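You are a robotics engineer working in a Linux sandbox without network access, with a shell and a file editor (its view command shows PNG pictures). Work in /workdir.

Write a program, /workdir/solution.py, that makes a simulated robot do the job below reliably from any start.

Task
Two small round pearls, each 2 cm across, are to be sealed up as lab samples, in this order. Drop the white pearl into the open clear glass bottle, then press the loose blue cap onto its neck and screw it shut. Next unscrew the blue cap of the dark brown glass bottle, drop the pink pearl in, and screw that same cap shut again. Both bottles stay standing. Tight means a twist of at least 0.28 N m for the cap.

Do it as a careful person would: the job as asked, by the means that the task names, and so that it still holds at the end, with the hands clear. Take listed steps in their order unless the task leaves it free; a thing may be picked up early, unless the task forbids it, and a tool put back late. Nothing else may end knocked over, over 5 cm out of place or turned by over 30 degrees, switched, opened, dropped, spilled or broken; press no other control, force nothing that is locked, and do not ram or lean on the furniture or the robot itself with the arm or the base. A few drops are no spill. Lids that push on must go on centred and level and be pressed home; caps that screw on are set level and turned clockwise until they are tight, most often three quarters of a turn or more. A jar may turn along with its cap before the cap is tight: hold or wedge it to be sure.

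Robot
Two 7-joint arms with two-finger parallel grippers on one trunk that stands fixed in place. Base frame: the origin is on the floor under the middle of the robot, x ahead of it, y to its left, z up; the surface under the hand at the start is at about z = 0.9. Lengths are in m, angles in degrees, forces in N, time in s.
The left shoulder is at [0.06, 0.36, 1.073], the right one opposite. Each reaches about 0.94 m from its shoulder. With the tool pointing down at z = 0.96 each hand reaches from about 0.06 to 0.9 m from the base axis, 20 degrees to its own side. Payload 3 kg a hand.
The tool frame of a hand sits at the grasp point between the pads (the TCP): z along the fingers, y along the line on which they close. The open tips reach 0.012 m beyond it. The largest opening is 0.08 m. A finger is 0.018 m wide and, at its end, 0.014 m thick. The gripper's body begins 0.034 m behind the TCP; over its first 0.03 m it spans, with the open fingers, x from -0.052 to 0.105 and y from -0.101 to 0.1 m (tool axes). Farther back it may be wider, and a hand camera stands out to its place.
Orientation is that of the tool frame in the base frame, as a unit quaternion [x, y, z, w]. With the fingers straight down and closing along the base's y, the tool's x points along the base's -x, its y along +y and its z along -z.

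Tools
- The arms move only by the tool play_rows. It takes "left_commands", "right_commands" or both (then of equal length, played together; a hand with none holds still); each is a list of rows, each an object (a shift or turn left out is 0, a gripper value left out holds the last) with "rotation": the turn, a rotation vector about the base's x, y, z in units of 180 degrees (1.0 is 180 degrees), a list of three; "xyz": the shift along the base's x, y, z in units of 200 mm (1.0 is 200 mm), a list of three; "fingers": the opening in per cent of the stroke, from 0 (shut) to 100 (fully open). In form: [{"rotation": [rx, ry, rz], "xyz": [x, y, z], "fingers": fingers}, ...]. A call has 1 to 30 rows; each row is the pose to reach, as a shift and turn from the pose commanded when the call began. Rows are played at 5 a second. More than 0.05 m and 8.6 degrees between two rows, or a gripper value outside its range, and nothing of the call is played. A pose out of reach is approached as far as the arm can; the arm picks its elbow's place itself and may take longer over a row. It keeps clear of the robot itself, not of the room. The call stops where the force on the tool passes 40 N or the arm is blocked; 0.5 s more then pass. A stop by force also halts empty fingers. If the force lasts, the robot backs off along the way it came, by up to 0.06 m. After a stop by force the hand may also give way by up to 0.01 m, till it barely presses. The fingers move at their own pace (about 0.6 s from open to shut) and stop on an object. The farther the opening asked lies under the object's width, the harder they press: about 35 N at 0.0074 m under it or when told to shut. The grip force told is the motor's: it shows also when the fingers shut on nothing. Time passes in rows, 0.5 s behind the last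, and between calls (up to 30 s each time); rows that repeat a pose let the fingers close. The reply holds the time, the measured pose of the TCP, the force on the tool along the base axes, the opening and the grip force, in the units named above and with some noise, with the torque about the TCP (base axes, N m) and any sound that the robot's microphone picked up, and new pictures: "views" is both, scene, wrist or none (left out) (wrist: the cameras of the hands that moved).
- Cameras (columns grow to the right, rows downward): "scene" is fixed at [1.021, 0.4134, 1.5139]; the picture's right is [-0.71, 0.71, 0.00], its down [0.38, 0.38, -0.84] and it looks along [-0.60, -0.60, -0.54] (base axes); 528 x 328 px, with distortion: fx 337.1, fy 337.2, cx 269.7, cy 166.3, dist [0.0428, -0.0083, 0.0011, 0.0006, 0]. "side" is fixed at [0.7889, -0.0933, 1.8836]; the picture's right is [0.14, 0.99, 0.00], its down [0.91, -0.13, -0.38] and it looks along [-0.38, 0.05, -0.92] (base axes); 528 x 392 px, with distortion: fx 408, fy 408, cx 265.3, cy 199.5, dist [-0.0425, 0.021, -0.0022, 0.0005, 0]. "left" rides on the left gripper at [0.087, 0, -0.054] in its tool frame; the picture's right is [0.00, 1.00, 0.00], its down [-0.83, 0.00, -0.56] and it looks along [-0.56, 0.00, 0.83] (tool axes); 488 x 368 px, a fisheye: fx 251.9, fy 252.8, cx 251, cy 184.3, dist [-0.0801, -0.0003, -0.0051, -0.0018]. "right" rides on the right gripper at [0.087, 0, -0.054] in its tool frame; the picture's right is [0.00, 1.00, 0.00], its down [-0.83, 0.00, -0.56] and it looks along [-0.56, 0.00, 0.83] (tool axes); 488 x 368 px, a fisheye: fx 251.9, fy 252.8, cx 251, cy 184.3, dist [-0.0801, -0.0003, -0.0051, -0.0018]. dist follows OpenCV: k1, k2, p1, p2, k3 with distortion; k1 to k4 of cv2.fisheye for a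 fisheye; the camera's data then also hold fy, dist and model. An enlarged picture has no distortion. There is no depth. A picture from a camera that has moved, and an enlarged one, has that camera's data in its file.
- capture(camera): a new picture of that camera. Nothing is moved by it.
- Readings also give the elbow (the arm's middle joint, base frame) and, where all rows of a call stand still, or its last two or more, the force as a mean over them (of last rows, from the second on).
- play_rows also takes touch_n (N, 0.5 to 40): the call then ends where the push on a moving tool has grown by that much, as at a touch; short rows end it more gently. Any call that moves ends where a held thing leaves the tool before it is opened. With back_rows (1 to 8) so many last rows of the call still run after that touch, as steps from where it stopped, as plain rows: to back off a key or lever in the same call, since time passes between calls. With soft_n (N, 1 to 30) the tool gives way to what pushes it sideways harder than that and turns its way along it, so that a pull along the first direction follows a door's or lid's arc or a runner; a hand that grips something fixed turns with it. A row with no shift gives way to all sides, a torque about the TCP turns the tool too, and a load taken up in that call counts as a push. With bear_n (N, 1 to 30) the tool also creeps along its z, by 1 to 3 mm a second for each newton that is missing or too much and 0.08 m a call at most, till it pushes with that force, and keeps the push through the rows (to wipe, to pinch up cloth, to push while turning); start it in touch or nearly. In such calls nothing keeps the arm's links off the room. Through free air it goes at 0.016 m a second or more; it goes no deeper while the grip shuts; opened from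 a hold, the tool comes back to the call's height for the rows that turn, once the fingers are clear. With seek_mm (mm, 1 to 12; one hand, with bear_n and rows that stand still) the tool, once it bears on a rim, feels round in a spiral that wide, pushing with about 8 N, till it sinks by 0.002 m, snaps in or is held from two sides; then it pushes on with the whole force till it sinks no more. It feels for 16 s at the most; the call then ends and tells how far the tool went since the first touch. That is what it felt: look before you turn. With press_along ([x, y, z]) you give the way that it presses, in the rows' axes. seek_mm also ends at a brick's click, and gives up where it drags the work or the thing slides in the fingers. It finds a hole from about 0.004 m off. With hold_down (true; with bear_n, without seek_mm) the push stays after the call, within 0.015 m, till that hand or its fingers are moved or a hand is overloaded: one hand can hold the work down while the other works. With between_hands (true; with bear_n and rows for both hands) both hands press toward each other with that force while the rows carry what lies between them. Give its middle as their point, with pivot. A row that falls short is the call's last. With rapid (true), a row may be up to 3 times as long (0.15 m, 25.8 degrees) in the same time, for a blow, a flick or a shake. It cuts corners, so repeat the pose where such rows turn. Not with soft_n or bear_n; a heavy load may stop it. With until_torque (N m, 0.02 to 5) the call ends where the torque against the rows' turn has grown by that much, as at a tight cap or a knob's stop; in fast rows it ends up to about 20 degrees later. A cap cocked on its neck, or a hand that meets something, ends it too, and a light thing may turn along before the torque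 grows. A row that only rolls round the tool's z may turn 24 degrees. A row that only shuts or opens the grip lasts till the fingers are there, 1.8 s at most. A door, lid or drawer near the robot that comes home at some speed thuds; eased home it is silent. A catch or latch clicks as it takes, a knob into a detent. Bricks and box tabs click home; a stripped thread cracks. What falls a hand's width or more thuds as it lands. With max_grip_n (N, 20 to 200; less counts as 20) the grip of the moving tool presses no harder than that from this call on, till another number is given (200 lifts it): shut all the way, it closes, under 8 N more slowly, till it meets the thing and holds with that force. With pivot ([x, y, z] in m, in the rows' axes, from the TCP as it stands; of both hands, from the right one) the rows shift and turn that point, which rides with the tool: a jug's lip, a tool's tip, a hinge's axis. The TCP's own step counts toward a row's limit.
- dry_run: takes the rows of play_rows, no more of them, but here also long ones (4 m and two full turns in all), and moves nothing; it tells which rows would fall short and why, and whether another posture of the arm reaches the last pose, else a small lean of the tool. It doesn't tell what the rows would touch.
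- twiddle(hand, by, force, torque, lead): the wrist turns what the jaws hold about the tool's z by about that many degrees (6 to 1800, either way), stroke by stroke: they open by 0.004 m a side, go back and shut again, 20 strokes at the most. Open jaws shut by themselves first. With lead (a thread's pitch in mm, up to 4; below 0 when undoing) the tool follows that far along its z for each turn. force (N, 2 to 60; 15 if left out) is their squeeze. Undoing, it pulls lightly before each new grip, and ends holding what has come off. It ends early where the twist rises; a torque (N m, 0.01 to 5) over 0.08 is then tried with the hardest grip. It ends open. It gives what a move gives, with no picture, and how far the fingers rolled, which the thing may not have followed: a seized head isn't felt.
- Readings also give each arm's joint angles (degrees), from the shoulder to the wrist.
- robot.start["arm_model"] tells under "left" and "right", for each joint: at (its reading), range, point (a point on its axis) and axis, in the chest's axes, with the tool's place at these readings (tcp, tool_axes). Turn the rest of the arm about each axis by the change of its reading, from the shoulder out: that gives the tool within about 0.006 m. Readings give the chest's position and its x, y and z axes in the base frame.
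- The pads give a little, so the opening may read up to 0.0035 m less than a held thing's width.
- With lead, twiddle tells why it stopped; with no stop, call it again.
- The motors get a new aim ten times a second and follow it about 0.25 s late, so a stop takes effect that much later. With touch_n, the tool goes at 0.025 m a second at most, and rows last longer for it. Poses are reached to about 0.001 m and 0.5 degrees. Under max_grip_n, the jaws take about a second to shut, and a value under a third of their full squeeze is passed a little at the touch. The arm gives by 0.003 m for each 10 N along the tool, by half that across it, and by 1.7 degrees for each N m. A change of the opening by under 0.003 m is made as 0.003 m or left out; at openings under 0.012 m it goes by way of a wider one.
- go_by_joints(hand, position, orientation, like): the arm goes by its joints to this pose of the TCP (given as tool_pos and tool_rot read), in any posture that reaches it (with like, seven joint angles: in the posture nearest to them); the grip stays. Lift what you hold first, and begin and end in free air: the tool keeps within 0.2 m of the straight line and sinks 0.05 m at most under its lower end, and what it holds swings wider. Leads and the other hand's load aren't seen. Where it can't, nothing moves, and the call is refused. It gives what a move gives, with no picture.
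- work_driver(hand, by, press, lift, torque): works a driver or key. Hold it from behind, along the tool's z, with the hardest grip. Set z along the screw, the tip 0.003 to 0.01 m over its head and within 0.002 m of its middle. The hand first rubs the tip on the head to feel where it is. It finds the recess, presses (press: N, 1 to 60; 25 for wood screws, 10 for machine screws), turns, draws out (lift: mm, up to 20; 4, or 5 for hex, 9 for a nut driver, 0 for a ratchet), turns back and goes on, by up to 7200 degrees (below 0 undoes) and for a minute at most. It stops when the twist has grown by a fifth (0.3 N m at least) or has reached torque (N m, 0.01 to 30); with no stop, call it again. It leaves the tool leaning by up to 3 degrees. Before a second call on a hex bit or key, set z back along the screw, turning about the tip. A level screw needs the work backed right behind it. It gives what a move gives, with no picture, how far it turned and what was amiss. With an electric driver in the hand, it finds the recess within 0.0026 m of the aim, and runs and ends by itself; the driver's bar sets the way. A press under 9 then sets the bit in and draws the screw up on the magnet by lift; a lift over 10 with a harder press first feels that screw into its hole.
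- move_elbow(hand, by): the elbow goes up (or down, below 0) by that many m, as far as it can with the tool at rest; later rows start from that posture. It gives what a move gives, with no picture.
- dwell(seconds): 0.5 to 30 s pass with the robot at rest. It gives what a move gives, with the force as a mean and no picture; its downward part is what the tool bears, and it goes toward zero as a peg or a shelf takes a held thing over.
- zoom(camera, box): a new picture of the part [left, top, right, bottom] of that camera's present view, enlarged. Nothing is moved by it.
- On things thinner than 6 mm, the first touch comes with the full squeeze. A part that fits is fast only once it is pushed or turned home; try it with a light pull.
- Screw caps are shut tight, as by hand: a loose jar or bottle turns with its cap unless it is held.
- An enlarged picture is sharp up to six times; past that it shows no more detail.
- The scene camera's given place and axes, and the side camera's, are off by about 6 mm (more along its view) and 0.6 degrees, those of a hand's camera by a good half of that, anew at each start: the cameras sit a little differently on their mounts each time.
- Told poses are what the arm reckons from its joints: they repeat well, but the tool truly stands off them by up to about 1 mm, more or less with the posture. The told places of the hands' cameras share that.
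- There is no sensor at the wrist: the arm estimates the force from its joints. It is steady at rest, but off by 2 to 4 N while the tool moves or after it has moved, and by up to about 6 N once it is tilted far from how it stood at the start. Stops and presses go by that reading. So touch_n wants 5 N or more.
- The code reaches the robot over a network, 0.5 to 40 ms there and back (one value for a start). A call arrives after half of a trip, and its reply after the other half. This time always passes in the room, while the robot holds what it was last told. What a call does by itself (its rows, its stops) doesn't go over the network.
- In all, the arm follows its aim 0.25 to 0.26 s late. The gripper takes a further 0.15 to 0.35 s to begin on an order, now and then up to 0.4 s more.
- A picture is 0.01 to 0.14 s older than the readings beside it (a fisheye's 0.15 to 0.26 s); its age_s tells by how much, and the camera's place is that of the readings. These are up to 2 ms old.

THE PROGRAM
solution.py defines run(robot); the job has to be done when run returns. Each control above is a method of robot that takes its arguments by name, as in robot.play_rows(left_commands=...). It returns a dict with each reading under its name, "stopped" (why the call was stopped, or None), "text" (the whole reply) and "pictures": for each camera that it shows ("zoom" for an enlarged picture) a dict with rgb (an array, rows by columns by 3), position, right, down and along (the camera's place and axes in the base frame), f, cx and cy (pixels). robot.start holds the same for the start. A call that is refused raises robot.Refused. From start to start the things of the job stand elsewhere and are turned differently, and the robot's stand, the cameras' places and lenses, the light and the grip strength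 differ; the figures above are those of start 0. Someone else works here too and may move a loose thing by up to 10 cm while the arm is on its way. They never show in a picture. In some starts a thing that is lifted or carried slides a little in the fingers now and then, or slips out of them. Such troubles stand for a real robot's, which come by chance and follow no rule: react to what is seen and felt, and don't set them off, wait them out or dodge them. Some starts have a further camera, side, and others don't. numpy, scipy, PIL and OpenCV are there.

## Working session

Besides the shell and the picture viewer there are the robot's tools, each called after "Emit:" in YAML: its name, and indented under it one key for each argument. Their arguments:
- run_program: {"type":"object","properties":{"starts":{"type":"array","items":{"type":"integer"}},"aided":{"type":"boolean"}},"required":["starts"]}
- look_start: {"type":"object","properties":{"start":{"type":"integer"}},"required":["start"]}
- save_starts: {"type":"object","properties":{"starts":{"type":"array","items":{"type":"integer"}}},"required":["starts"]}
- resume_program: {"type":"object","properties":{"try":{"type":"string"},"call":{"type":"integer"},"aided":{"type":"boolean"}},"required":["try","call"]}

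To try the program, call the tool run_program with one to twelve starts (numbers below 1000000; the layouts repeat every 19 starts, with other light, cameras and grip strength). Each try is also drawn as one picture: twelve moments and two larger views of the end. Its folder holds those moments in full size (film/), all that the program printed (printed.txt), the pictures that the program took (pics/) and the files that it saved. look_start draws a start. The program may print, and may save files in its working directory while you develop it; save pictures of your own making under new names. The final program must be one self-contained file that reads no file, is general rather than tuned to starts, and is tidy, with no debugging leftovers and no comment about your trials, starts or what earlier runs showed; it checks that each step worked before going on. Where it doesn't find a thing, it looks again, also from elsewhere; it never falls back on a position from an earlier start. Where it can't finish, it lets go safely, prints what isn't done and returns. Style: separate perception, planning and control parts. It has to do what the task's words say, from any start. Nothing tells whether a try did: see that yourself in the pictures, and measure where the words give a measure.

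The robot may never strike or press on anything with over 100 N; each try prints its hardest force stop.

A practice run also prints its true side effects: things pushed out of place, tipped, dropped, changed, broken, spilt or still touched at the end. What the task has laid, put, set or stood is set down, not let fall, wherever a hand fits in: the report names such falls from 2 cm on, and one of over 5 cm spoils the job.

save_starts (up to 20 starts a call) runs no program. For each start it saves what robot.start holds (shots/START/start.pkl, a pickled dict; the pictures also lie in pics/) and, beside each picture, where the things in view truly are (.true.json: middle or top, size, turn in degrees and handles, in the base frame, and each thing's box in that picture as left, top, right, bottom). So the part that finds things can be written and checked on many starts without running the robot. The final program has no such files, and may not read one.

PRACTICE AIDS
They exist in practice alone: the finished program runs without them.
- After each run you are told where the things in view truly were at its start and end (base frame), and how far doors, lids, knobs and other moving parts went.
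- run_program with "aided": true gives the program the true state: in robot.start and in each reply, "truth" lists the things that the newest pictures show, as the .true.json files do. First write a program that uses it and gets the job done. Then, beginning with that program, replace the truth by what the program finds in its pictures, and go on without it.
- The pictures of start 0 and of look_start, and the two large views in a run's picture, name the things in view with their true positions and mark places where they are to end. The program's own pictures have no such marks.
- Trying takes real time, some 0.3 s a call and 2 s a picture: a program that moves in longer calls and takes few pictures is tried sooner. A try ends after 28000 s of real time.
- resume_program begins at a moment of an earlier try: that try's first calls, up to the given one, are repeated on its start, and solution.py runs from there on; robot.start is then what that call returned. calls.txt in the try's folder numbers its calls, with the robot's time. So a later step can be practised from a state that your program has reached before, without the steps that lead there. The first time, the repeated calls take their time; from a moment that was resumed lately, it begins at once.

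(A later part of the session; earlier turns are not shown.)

```bash
cd /workdir && ls && wc -l src/*.py && cat build.sh && cat src/e_job.py
```

```text
__pycache__
build.sh
dev
grid.py
mont.py
old
pics
runs
shots
solution.py
src
start0
view
   68 src/a_head.py
  387 src/b_perception.py
  579 src/c_planning.py
  131 src/d_control.py
  489 src/e_job.py
 1654 total
#!/bin/bash
cd /workdir
if [ "$1" = final ]; then cat src/[a-e]_*.py > solution.py; else cat src/[a-e]_*.py dev/tail.py $2 > solution.py; fi
python3 -m py_compile solution.py && wc -l solution.py


# ------------------------------------------------------------------------------------------------- the job

ATTEMPTS = 6
TIGHT_TWIST = 0.45  # as the arms read it; less their error, that is still above the 0.28 N m asked for
AMPLE_TWIST = 0.6
FINE_TURN = 1.5
CARRY_LIFT = 0.005


class Job:
    def __init__(self, robot):
        readings = dict(robot.start)
        self.hands = [Hand(robot, side, readings) for side in SIDES]
        self.arms = [hand.arm for hand in self.hands]
        self.clear = Thing("clear bottle", OPEN_BOTTLE, 2 * BOTTLE_RADIUS, dark_glass=False)
        self.brown = Thing("brown bottle", CAPPED_BOTTLE, 2 * BOTTLE_RADIUS, dark_glass=True)
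        self.cap = Thing("cap", LOOSE_CAP, 2 * CAP_RADIUS)  # whichever cap is off its bottle
        self.white = Thing("white pearl", WHITE_PEARL, 2 * PEARL_RADIUS)
        self.pink = Thing("pink pearl", PINK_PEARL, 2 * PEARL_RADIUS)
        uncharted = np.zeros(WORK_AREA.xy.shape[:2])
        self.table = Table([self.clear, self.brown, self.cap, self.white, self.pink], uncharted, uncharted)
        self.holder = None  # the hand that holds a bottle
        self.last_way = None  # of the step under way

    def steps(self):
        return [("find the things and check the hand cameras", self.prepare),
                ("drop the white pearl into the clear bottle", lambda: self.drop(self.white, self.clear)),
                ("screw the loose cap onto the clear bottle", lambda: self.close(self.clear)),
                ("unscrew the brown bottle's cap", lambda: self.uncap(self.brown)),
                ("drop the pink pearl into the brown bottle", lambda: self.drop(self.pink, self.brown)),
                ("screw the brown bottle shut again", lambda: self.close(self.brown))]

    def run(self):
        self.let_go()
        steps = self.steps()
        for k, (what, step) in enumerate(steps):
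            if not self.attempt(what, step):
                print("Not done: " + "; ".join(what for what, _ in steps[k:]) + ".")
                return
        print("Both pearls are sealed in their bottles.")

    def attempt(self, what, step):
        for _ in range(ATTEMPTS):
            try:
                step()
                return True
            except Mishap as mishap:
                print(f"Trying to {what}: {mishap}.")
                if self.last_way:
                    self.table.failed_ways.append(self.last_way)
            finally:
                self.last_way = None
                self.let_go()
        return False

    def let_go(self):
        """Put down what is carried, release what is held and park both arms."""
        for hand in sorted(self.hands, key=lambda h: h is self.holder):
            for _ in range(3):
                try:
                    self.withdraw(hand)
                    break
                except Mishap as mishap:
                    print(f"While letting go: {mishap}.")

    def withdraw(self, hand):
        if hand.load is not None:
            hand.back_out()
            self.put_down(hand)
        if hand is self.holder:
            hand.open(FULLY_OPEN)
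            self.holder = None
        elif hand.way_out:
            hand.open(min(max(hand.width + 0.012, 0.04), FULLY_OPEN))
        hand.back_out()
        hand.open(FULLY_OPEN)
        self.travel(hand, hand.arm.rest)

    # Keeping track of the things

    def survey(self, *needed):
        """Look over the table from the parked hands. Needed things that don't show from there are searched for."""
        views = {hand.wide_view(): hand for hand in self.hands}
        missing = [thing for thing in self.table.things if thing.on_table and not self.spot(thing, views)]
        for thing in needed:
            if thing in missing:
                self.locate(thing)
        self.table.chart(views)

    def locate(self, thing):
        if not self.search(thing):
            raise Mishap(f"the {thing.name} is nowhere to be seen")

    def search(self, thing):
        """Look for a thing from where the hands are, and then from other places. Tells whether it was found."""
        free = [hand for hand in self.hands if hand is not self.holder]
        if self.spot(thing, {hand.wide_view(): hand for hand in free}):
            return True
        for lookout, hand in product(LOOKOUTS, free):
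            if hand.load is None and (way := self.best_way(hand, [lookout_way(hand.arm, *lookout)])):
                self.travel(hand, way.postures[0])
                found = self.spot(thing, {hand.wide_view(): hand})
                self.travel(hand, hand.arm.rest)
                if found:
                    return True
        return False

    def spot(self, thing, views):
        """Check the likely places of a thing in enlarged views, and note where it is. Tells whether it was found."""
        looks = sorted((OPEN_BOTTLE, CAPPED_BOTTLE), key=lambda look: look is not thing.look)
        for look in looks if thing.is_bottle else [thing.look]:
            likely = likely_places(list(views), look)
            if thing.place is not None and look is thing.look:
                last = at_height(thing.place, look.height)
                likely.insert(0, (last, sorted((view for view in views if view.shows(last)),
                                               key=lambda view: view.pixel_size(last))))
            for place, clearest in likely:
                if self.table.is_taken(place, but=thing):
                    continue
                for view in clearest:
                    if thing.is_bottle and is_dark_glass(view, place) != thing.dark_glass:
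                        continue
                    if seen := self.sight(views[view], look, place):
                        thing.note(seen)
                        return True
        return False

    def sight(self, hand, look, place):
        """A sighting of a thing near this place, in an enlarged view of this hand; None if it isn't there."""
        expected = at_height(place, look.height)
        return measure(hand.close_view(expected, look.size + 0.025), look, expected, 0.02)

    def confirm(self, hand, thing):
        """Whether a hand sees the thing about where it was; its exact place is noted."""
        if seen := self.sight(hand, thing.look, thing.place):
            thing.note(seen)
        return seen is not None

    def has_moved(self, thing):
        """Whether a free hand, from afar, sees the thing at another place than the one noted."""
        noted = replace(thing)
        if self.search(thing) and not thing.lies_like(noted):
            return True
        thing.place = noted.place
        return False

    def check_grasp(self, hand):
        """Measure how the carried cap sits between the fingers. Tells whether it could be seen well enough."""
        expected = hand.pos + hand.rot @ hand.grasp.centre
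        view = hand.close_view(expected, LOOSE_CAP.size + 0.012)
        rot = hand.rot @ turn((0, 1, 0), -hand.grasp.tilt)
        if seen := fit_outline(view, LOOSE_CAP, expected, rot, hinge=hand.rot[:, 1]):
            hand.grasp = Grasp((seen.centre - hand.pos) @ hand.rot, -seen.rot[:, 2] @ hand.rot)
        return seen is not None

    # Getting there

    def partner(self, hand):
        return self.hands[1 - self.hands.index(hand)]

    def hand_of(self, way):
        return self.hands[self.arms.index(way.arm)]

    def room(self, hand, but=None):
        other = self.partner(hand)
        return self.table.room(other.arm, other.joints, but)

    def best_way(self, hand, ways, thing=None):
        return next(iter(cheapest(ways, self.room(hand, but=thing))), None)

    def fetching_hand(self, thing, bottle=None):
        """The hand that best gets at a thing; if possible one that can also bring it over this bottle."""
        def effort(hand):
            pick = self.best_way(hand, pick_ways(hand.arm, thing), thing)
            drop = bottle and self.best_way(hand, drop_ways(hand.arm, bottle.place), bottle)
            return pick is None, drop is None, sum(way.cost for way in (pick, drop) if way)
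        return min(self.hands, key=effort)

    def travel(self, hand, posture):
        if hand.is_at(posture):
            return
        postures = route(hand.arm, self.room(hand), hand.joints, posture, FULLY_OPEN)
        if postures is None:
            raise Mishap(f"no free path was found for the {hand.side} arm")
        hand.travel(postures)

    def approach(self, hand, thing, plan, way=None):
        """Take a hand to the second stop of a planned way, looking at the thing from both stops.

        If the thing doesn't lie as it did, it is sought and the way planned anew. Gives the way, moved onto the thing.
        """
        for _ in range(3):
            way, planned = way or plan(), replace(thing)
            if way is None:
                raise Mishap(f"the {hand.side} hand has no free way to the {thing.name}")
            self.last_way = way
            if hand.load is None:
                hand.open(way.opening)
            self.travel(hand, way.postures[0])
            found = self.confirm(hand, thing)
            if found and thing.lies_like(planned):
                hand.advance(way.shifted(thing.place - planned.place).stops[1], way.rot)
                view_is_blocked = hand.load is self.cap
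                found = view_is_blocked or self.confirm(hand, thing)
                if found and thing.lies_like(planned):
                    return way.shifted(thing.place - planned.place)
            hand.back_out()
            if not found:
                self.table.failed_ways.append(way)
                self.locate(thing)
            way = None
        raise Mishap(f"the {thing.name} is not where it was seen")

    def reach_top(self, hand, bottle):
        return self.approach(hand, bottle, lambda: self.best_way(
            hand, twist_ways(hand.arm, bottle.place, self.holder.rot), bottle))

    # Handling the things

    def calibrate(self, hand):
        """Find how the hand's camera sits on its mount, by looking at the nearer bottle's top from several poses."""
        bottle = min((self.clear, self.brown), key=lambda b: apart(b.place, hand.arm.shoulder))
        way = self.approach(hand, bottle, lambda: self.best_way(hand, calibration_ways(hand.arm, bottle.place)))
        sightings = []
        for stop, swings in ((1, -1), (2, 0), (2, 2), (1, 0)):
            hand.step(way.stops[stop] - hand.pos, swings * way.swing * UP)
            sightings.append(self.sight(hand, bottle.look, bottle.place))
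            if sightings[-1] is None:
                raise Mishap(f"the {bottle.name} is not where it was seen")
        mount = calibrate(sightings)
        if mount is None:
            raise Mishap(f"the {hand.side} camera's views of the {bottle.name} disagree")
        hand.mount = mount
        hand.way_out.clear()
        self.withdraw(hand)

    def pick(self, hand, thing):
        way = self.approach(hand, thing, lambda: self.best_way(hand, pick_ways(hand.arm, thing), thing))
        hand.advance(way.stops[-1], way.rot, guarded=True, within=0.001)
        hand.grip(thing.width, GENTLE_GRIP)
        hand.load, hand.grasp, thing.place = thing, Grasp(CAP_IN_HAND, thing.axis @ hand.rot), None
        hand.back_out()

    def put_down(self, hand):
        """Set the hand's load on a free spot."""
        thing = hand.load
        if thing is self.cap and thing.is_upright:
            self.check_grasp(hand)
        spots = spots_for(self.table, hand.arm, thing, hand.pos)
        if thing is self.cap and self.holder is None:
            bottle = self.clear if self.clear.look is OPEN_BOTTLE else self.brown
            spots = chain(handy_spots(spots, self.table, self.arms, bottle, thing), spots)
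        for spot in spots:
            if way := self.best_way(hand, put_ways(hand.arm, thing, spot, hand.grasp)):
                break
        else:
            raise Mishap(f"no free spot was found for the {thing.name}")
        self.travel(hand, way.postures[0])
        hand.advance(way.stops[1], way.rot)
        if thing is self.cap:
            thing.axis = hand.rot @ hand.grasp.axis
        self.release(hand, way)
        thing.place = spot
        hand.back_out()

    def release(self, hand, way):
        """Lower the load until it touches the table, and let go. If it clings to a pad, it is wiped off there."""
        thing = hand.load
        for wipe in (0, 0.01, -0.01):
            hand.advance(way.stops[-1] + 0.012 * UP, way.rot, guarded=True)
            hand.step(-0.016 * UP, pace=(0.0015, 4), touch_n=7, may_stop=True)
            hand.open(way.opening)
            if wipe:
                hand.step(wipe * hand.rot[:, 1], pace=(0.002, 4), bear_n=10, may_stop=True)
            hand.move(hand.way_out.pop(), way.rot, pace=(0.02, 8))
            hand.open(0.7 * thing.width)
            if hand.width < 0.85 * thing.width:
                return
            hand.load = thing
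        raise Mishap(f"the {thing.name} clings to the {hand.side} hand")

    def shift(self, hand, cap):
        """Take the loose cap up and put it down where it is handy, turned toward upright if it has fallen over."""
        self.pick(hand, cap)
        self.withdraw(hand)
        self.survey(cap)

    def stand_up(self, cap):
        for _ in range(4):
            if cap.is_upright:
                return
            self.shift(self.fetching_hand(cap), cap)
        raise Mishap("the cap does not come to lie with its top up")

    def make_room(self, bottle):
        """Move the loose cap if that is enough to let a bottle be held and worked, or else the bottle itself."""
        cap = self.cap
        for hand in self.hands:
            if cap.on_table and self.best_way(hand, pick_ways(hand.arm, cap), cap):
                spots = handy_spots(spots_for(self.table, hand.arm, cap, cap.place), self.table, self.arms, bottle, cap)
                if next(spots, None) is not None:
                    return self.shift(hand, cap)
        if way := plan_carry(self.table, self.arms, bottle, cap):
            return self.carry(bottle, way)
        if not cap.on_table:
            raise Mishap(f"there is no room to hold the {bottle.name}")
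        return self.shift(self.fetching_hand(cap), cap)

    def carry(self, bottle, way):
        """Move a bottle a short way, barely off the table."""
        hand = self.hand_of(way)
        way = self.approach(hand, bottle, lambda: None, way)
        top, spot = way.stops[-2:]
        hand.advance(top, way.rot, guarded=True, within=0.001)
        hand.grip(2 * (CAP_RADIUS if bottle.look is CAPPED_BOTTLE else MOUTH_RADII[1]), GENTLE_GRIP)
        try:
            hand.move(top + CARRY_LIFT * UP, way.rot, pace=(0.002, 4))
            hand.move(spot + CARRY_LIFT * UP, way.rot, pace=(0.005, 4), touch_n=12)
        finally:
            bottle.place = hand.pos[:2]
            hand.way_out = [at_height(hand.pos, OVER_BOTTLES)]
            hand.move(at_height(hand.pos, top[2] - 0.001), pace=(0.001, 4), touch_n=7, may_stop=True)
        self.withdraw(hand)
        self.survey(bottle)

    def hold(self, bottle):
        """Take a bottle round its body with one hand. Gives the other hand, which can then work its cap."""
        for _ in range(3):
            if way := best_hold(self.table, self.arms, bottle):
                break
            self.make_room(bottle)
        else:
            raise Mishap(f"there is no room to hold the {bottle.name}")
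        hand = self.hand_of(way)
        worker = self.partner(hand)
        way = self.approach(hand, bottle, lambda: plan_hold(self.table, hand.arm, worker.arm, bottle), way)
        self.holder = hand
        hand.advance(way.stops[2], way.rot, guarded=True)
        if self.has_moved(bottle):
            raise Mishap(f"the {bottle.name} is not where it was seen")
        hand.advance(way.stops[3], way.rot, guarded=True, within=0.001)
        hand.grip(bottle.width, FULL_GRIP)
        return worker

    def seat(self, hand, way, bottle):
        """Press the carried cap onto the held bottle's neck, and let go of it there."""
        if not self.check_grasp(hand) or abs(hand.grasp.tilt) > 10:
            raise Mishap("the cap sits askew between the fingers")
        rot = way.rot @ turn((0, 1, 0), hand.grasp.tilt)
        on_rim = at_height(bottle.place, BOTTLE_TOP + CAP_HEIGHT / 2) - rot @ hand.grasp.centre
        hand.advance(on_rim + 0.006 * UP, rot, within=0.0006)
        for options in ({}, {"seek_mm": 5}):
            hand.press(12, **options)
            if hand.pos[2] < on_rim[2] - 0.009:
                hand.open(way.opening)
                self.cap.on_table, bottle.look = False, CAPPED_BOTTLE
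                hand.settle(way.stops[-1], way.rot)
                return
        raise Mishap("the cap does not go down over the neck")

    def regrip(self, hand, way, side, force=FIRM_GRIP):
        """Take a new grip on the cap, with the hand turned to one side. Gives the twist that is read without load."""
        hand.open(way.opening)
        rot = turn(UP, side * HALF_STROKE) @ way.rot
        hand.move(way.stops[-1], rot)
        hand.settle(way.stops[-1], rot)
        idle = self.twist(hand)
        hand.grip(2 * CAP_RADIUS, force)
        if abs(self.holder.width - 2 * BOTTLE_RADIUS) > 0.005:
            raise Mishap("the bottle has shifted in the holding hand")
        return idle

    def twist(self, hand):
        """The clockwise twist on the cap, as the mean of what the two hands feel."""
        return (hand.torque - self.holder.torque) / 2

    def tighten(self, hand, way):
        """Run the cap down in strokes until it resists, then draw it up in small steps. Tells whether it got tight."""
        force = FIRM_GRIP
        for _ in range(12):
            self.regrip(hand, way, 1)
            if not hand.screw(-2 * HALF_STROKE, pace=(0.01, 4), until_torque=0.35, may_stop=True):
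                continue
            idle = self.regrip(hand, way, 1, force)
            for _ in range(int(2 * HALF_STROKE / FINE_TURN)):
                hand.screw(-FINE_TURN)
                if self.twist(hand) - idle > AMPLE_TWIST:
                    break
            if self.twist(hand) - idle > TIGHT_TWIST:
                return True
            force = FULL_GRIP
        return False

    def take_off(self, hand, way, bottle):
        """Unscrew the held bottle's cap and put it on the table."""
        for strokes in (8, 3, 5):
            for stroke in range(strokes):
                self.regrip(hand, way, -1, FULL_GRIP if stroke < 2 else GENTLE_GRIP)
                hand.screw(2 * HALF_STROKE, pace=(0.01, 6))
            still_on = hand.step(0.022 * UP, pace=(0.002, 8), touch_n=9, may_stop=True)
            if not still_on:
                break
            hand.move(way.stops[-1])
        else:
            raise Mishap("the cap does not come off")
        hand.load, hand.grasp = self.cap, Grasp(CAP_IN_HAND, UP @ hand.rot)
        self.cap.on_table, self.cap.place, self.cap.axis, bottle.look = True, None, UP, OPEN_BOTTLE
        hand.back_out()
        if not self.confirm(hand, bottle):
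            raise Mishap(f"the {bottle.name} does not look open")
        self.put_down(hand)

    def peek(self, hand, bottle):
        """Whether a pearl is seen through the bottle's mouth."""
        way = self.best_way(hand, peek_ways(hand.arm, bottle.place, hand.camera))
        if way is None:
            return False
        self.travel(hand, way.postures[0])
        view = hand.close_view(bottle.centre, bottle.look.size)
        return measure(view, BOTTLED_PEARL, at_height(bottle.place, BOTTLED_PEARL.height), 0.02) is not None

    # The steps

    def prepare(self):
        self.survey(*self.table.things)
        for hand in self.hands:
            if not hand.mount.any():
                self.calibrate(hand)

    def drop(self, pearl, bottle):
        self.survey(bottle)
        if pearl.place is None and not self.search(pearl):
            nearer = min(self.hands, key=lambda h: apart(bottle.place, h.arm.shoulder))
            if not self.peek(nearer, bottle):
                raise Mishap(f"the {pearl.name} is nowhere to be seen")
        else:
            hand = self.fetching_hand(pearl, bottle)
            self.pick(hand, pearl)
            way = self.approach(hand, bottle, lambda: self.best_way(hand, drop_ways(hand.arm, bottle.place), bottle))
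            hand.advance(way.stops[-1], way.rot, guarded=True)
            hand.open(way.opening)
            hand.back_out()
            if not self.peek(hand, bottle) and self.search(pearl):
                raise Mishap(f"the {pearl.name} fell beside the {bottle.name}")
        pearl.on_table = False

    def close(self, bottle):
        self.survey(bottle)
        self.cap.on_table = bottle.look is OPEN_BOTTLE
        if self.cap.on_table:
            if self.cap.place is None:
                self.locate(self.cap)
            self.stand_up(self.cap)
        hand = self.hold(bottle)
        if self.cap.on_table:
            self.pick(hand, self.cap)
            if not self.cap.is_upright:
                raise Mishap("the cap does not lie with its top up")
        way = self.reach_top(hand, bottle)
        if self.cap.on_table:
            self.seat(hand, way, bottle)
        else:
            hand.advance(way.stops[-1], way.rot, guarded=True)
        tight = self.tighten(hand, way)
        hand.open(way.opening)
        hand.back_out()
        seen = self.sight(hand, CAPPED_BOTTLE, bottle.place)
        if seen is None:
            raise Mishap(f"the {bottle.name} does not look shut")
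        if not tight or seen.rise > 0.003:
            hand.advance(way.stops[-1], way.rot, guarded=True)
            self.take_off(hand, way, bottle)
            raise Mishap("the cap did not run home on its thread")

    def uncap(self, bottle):
        self.survey(bottle)
        if bottle.look is CAPPED_BOTTLE:
            self.cap.on_table = False
            hand = self.hold(bottle)
            way = self.reach_top(hand, bottle)
            hand.advance(way.stops[-1], way.rot, guarded=True)
            self.take_off(hand, way, bottle)
        self.cap.on_table = True


def run(robot):
    Job(robot).run()
```

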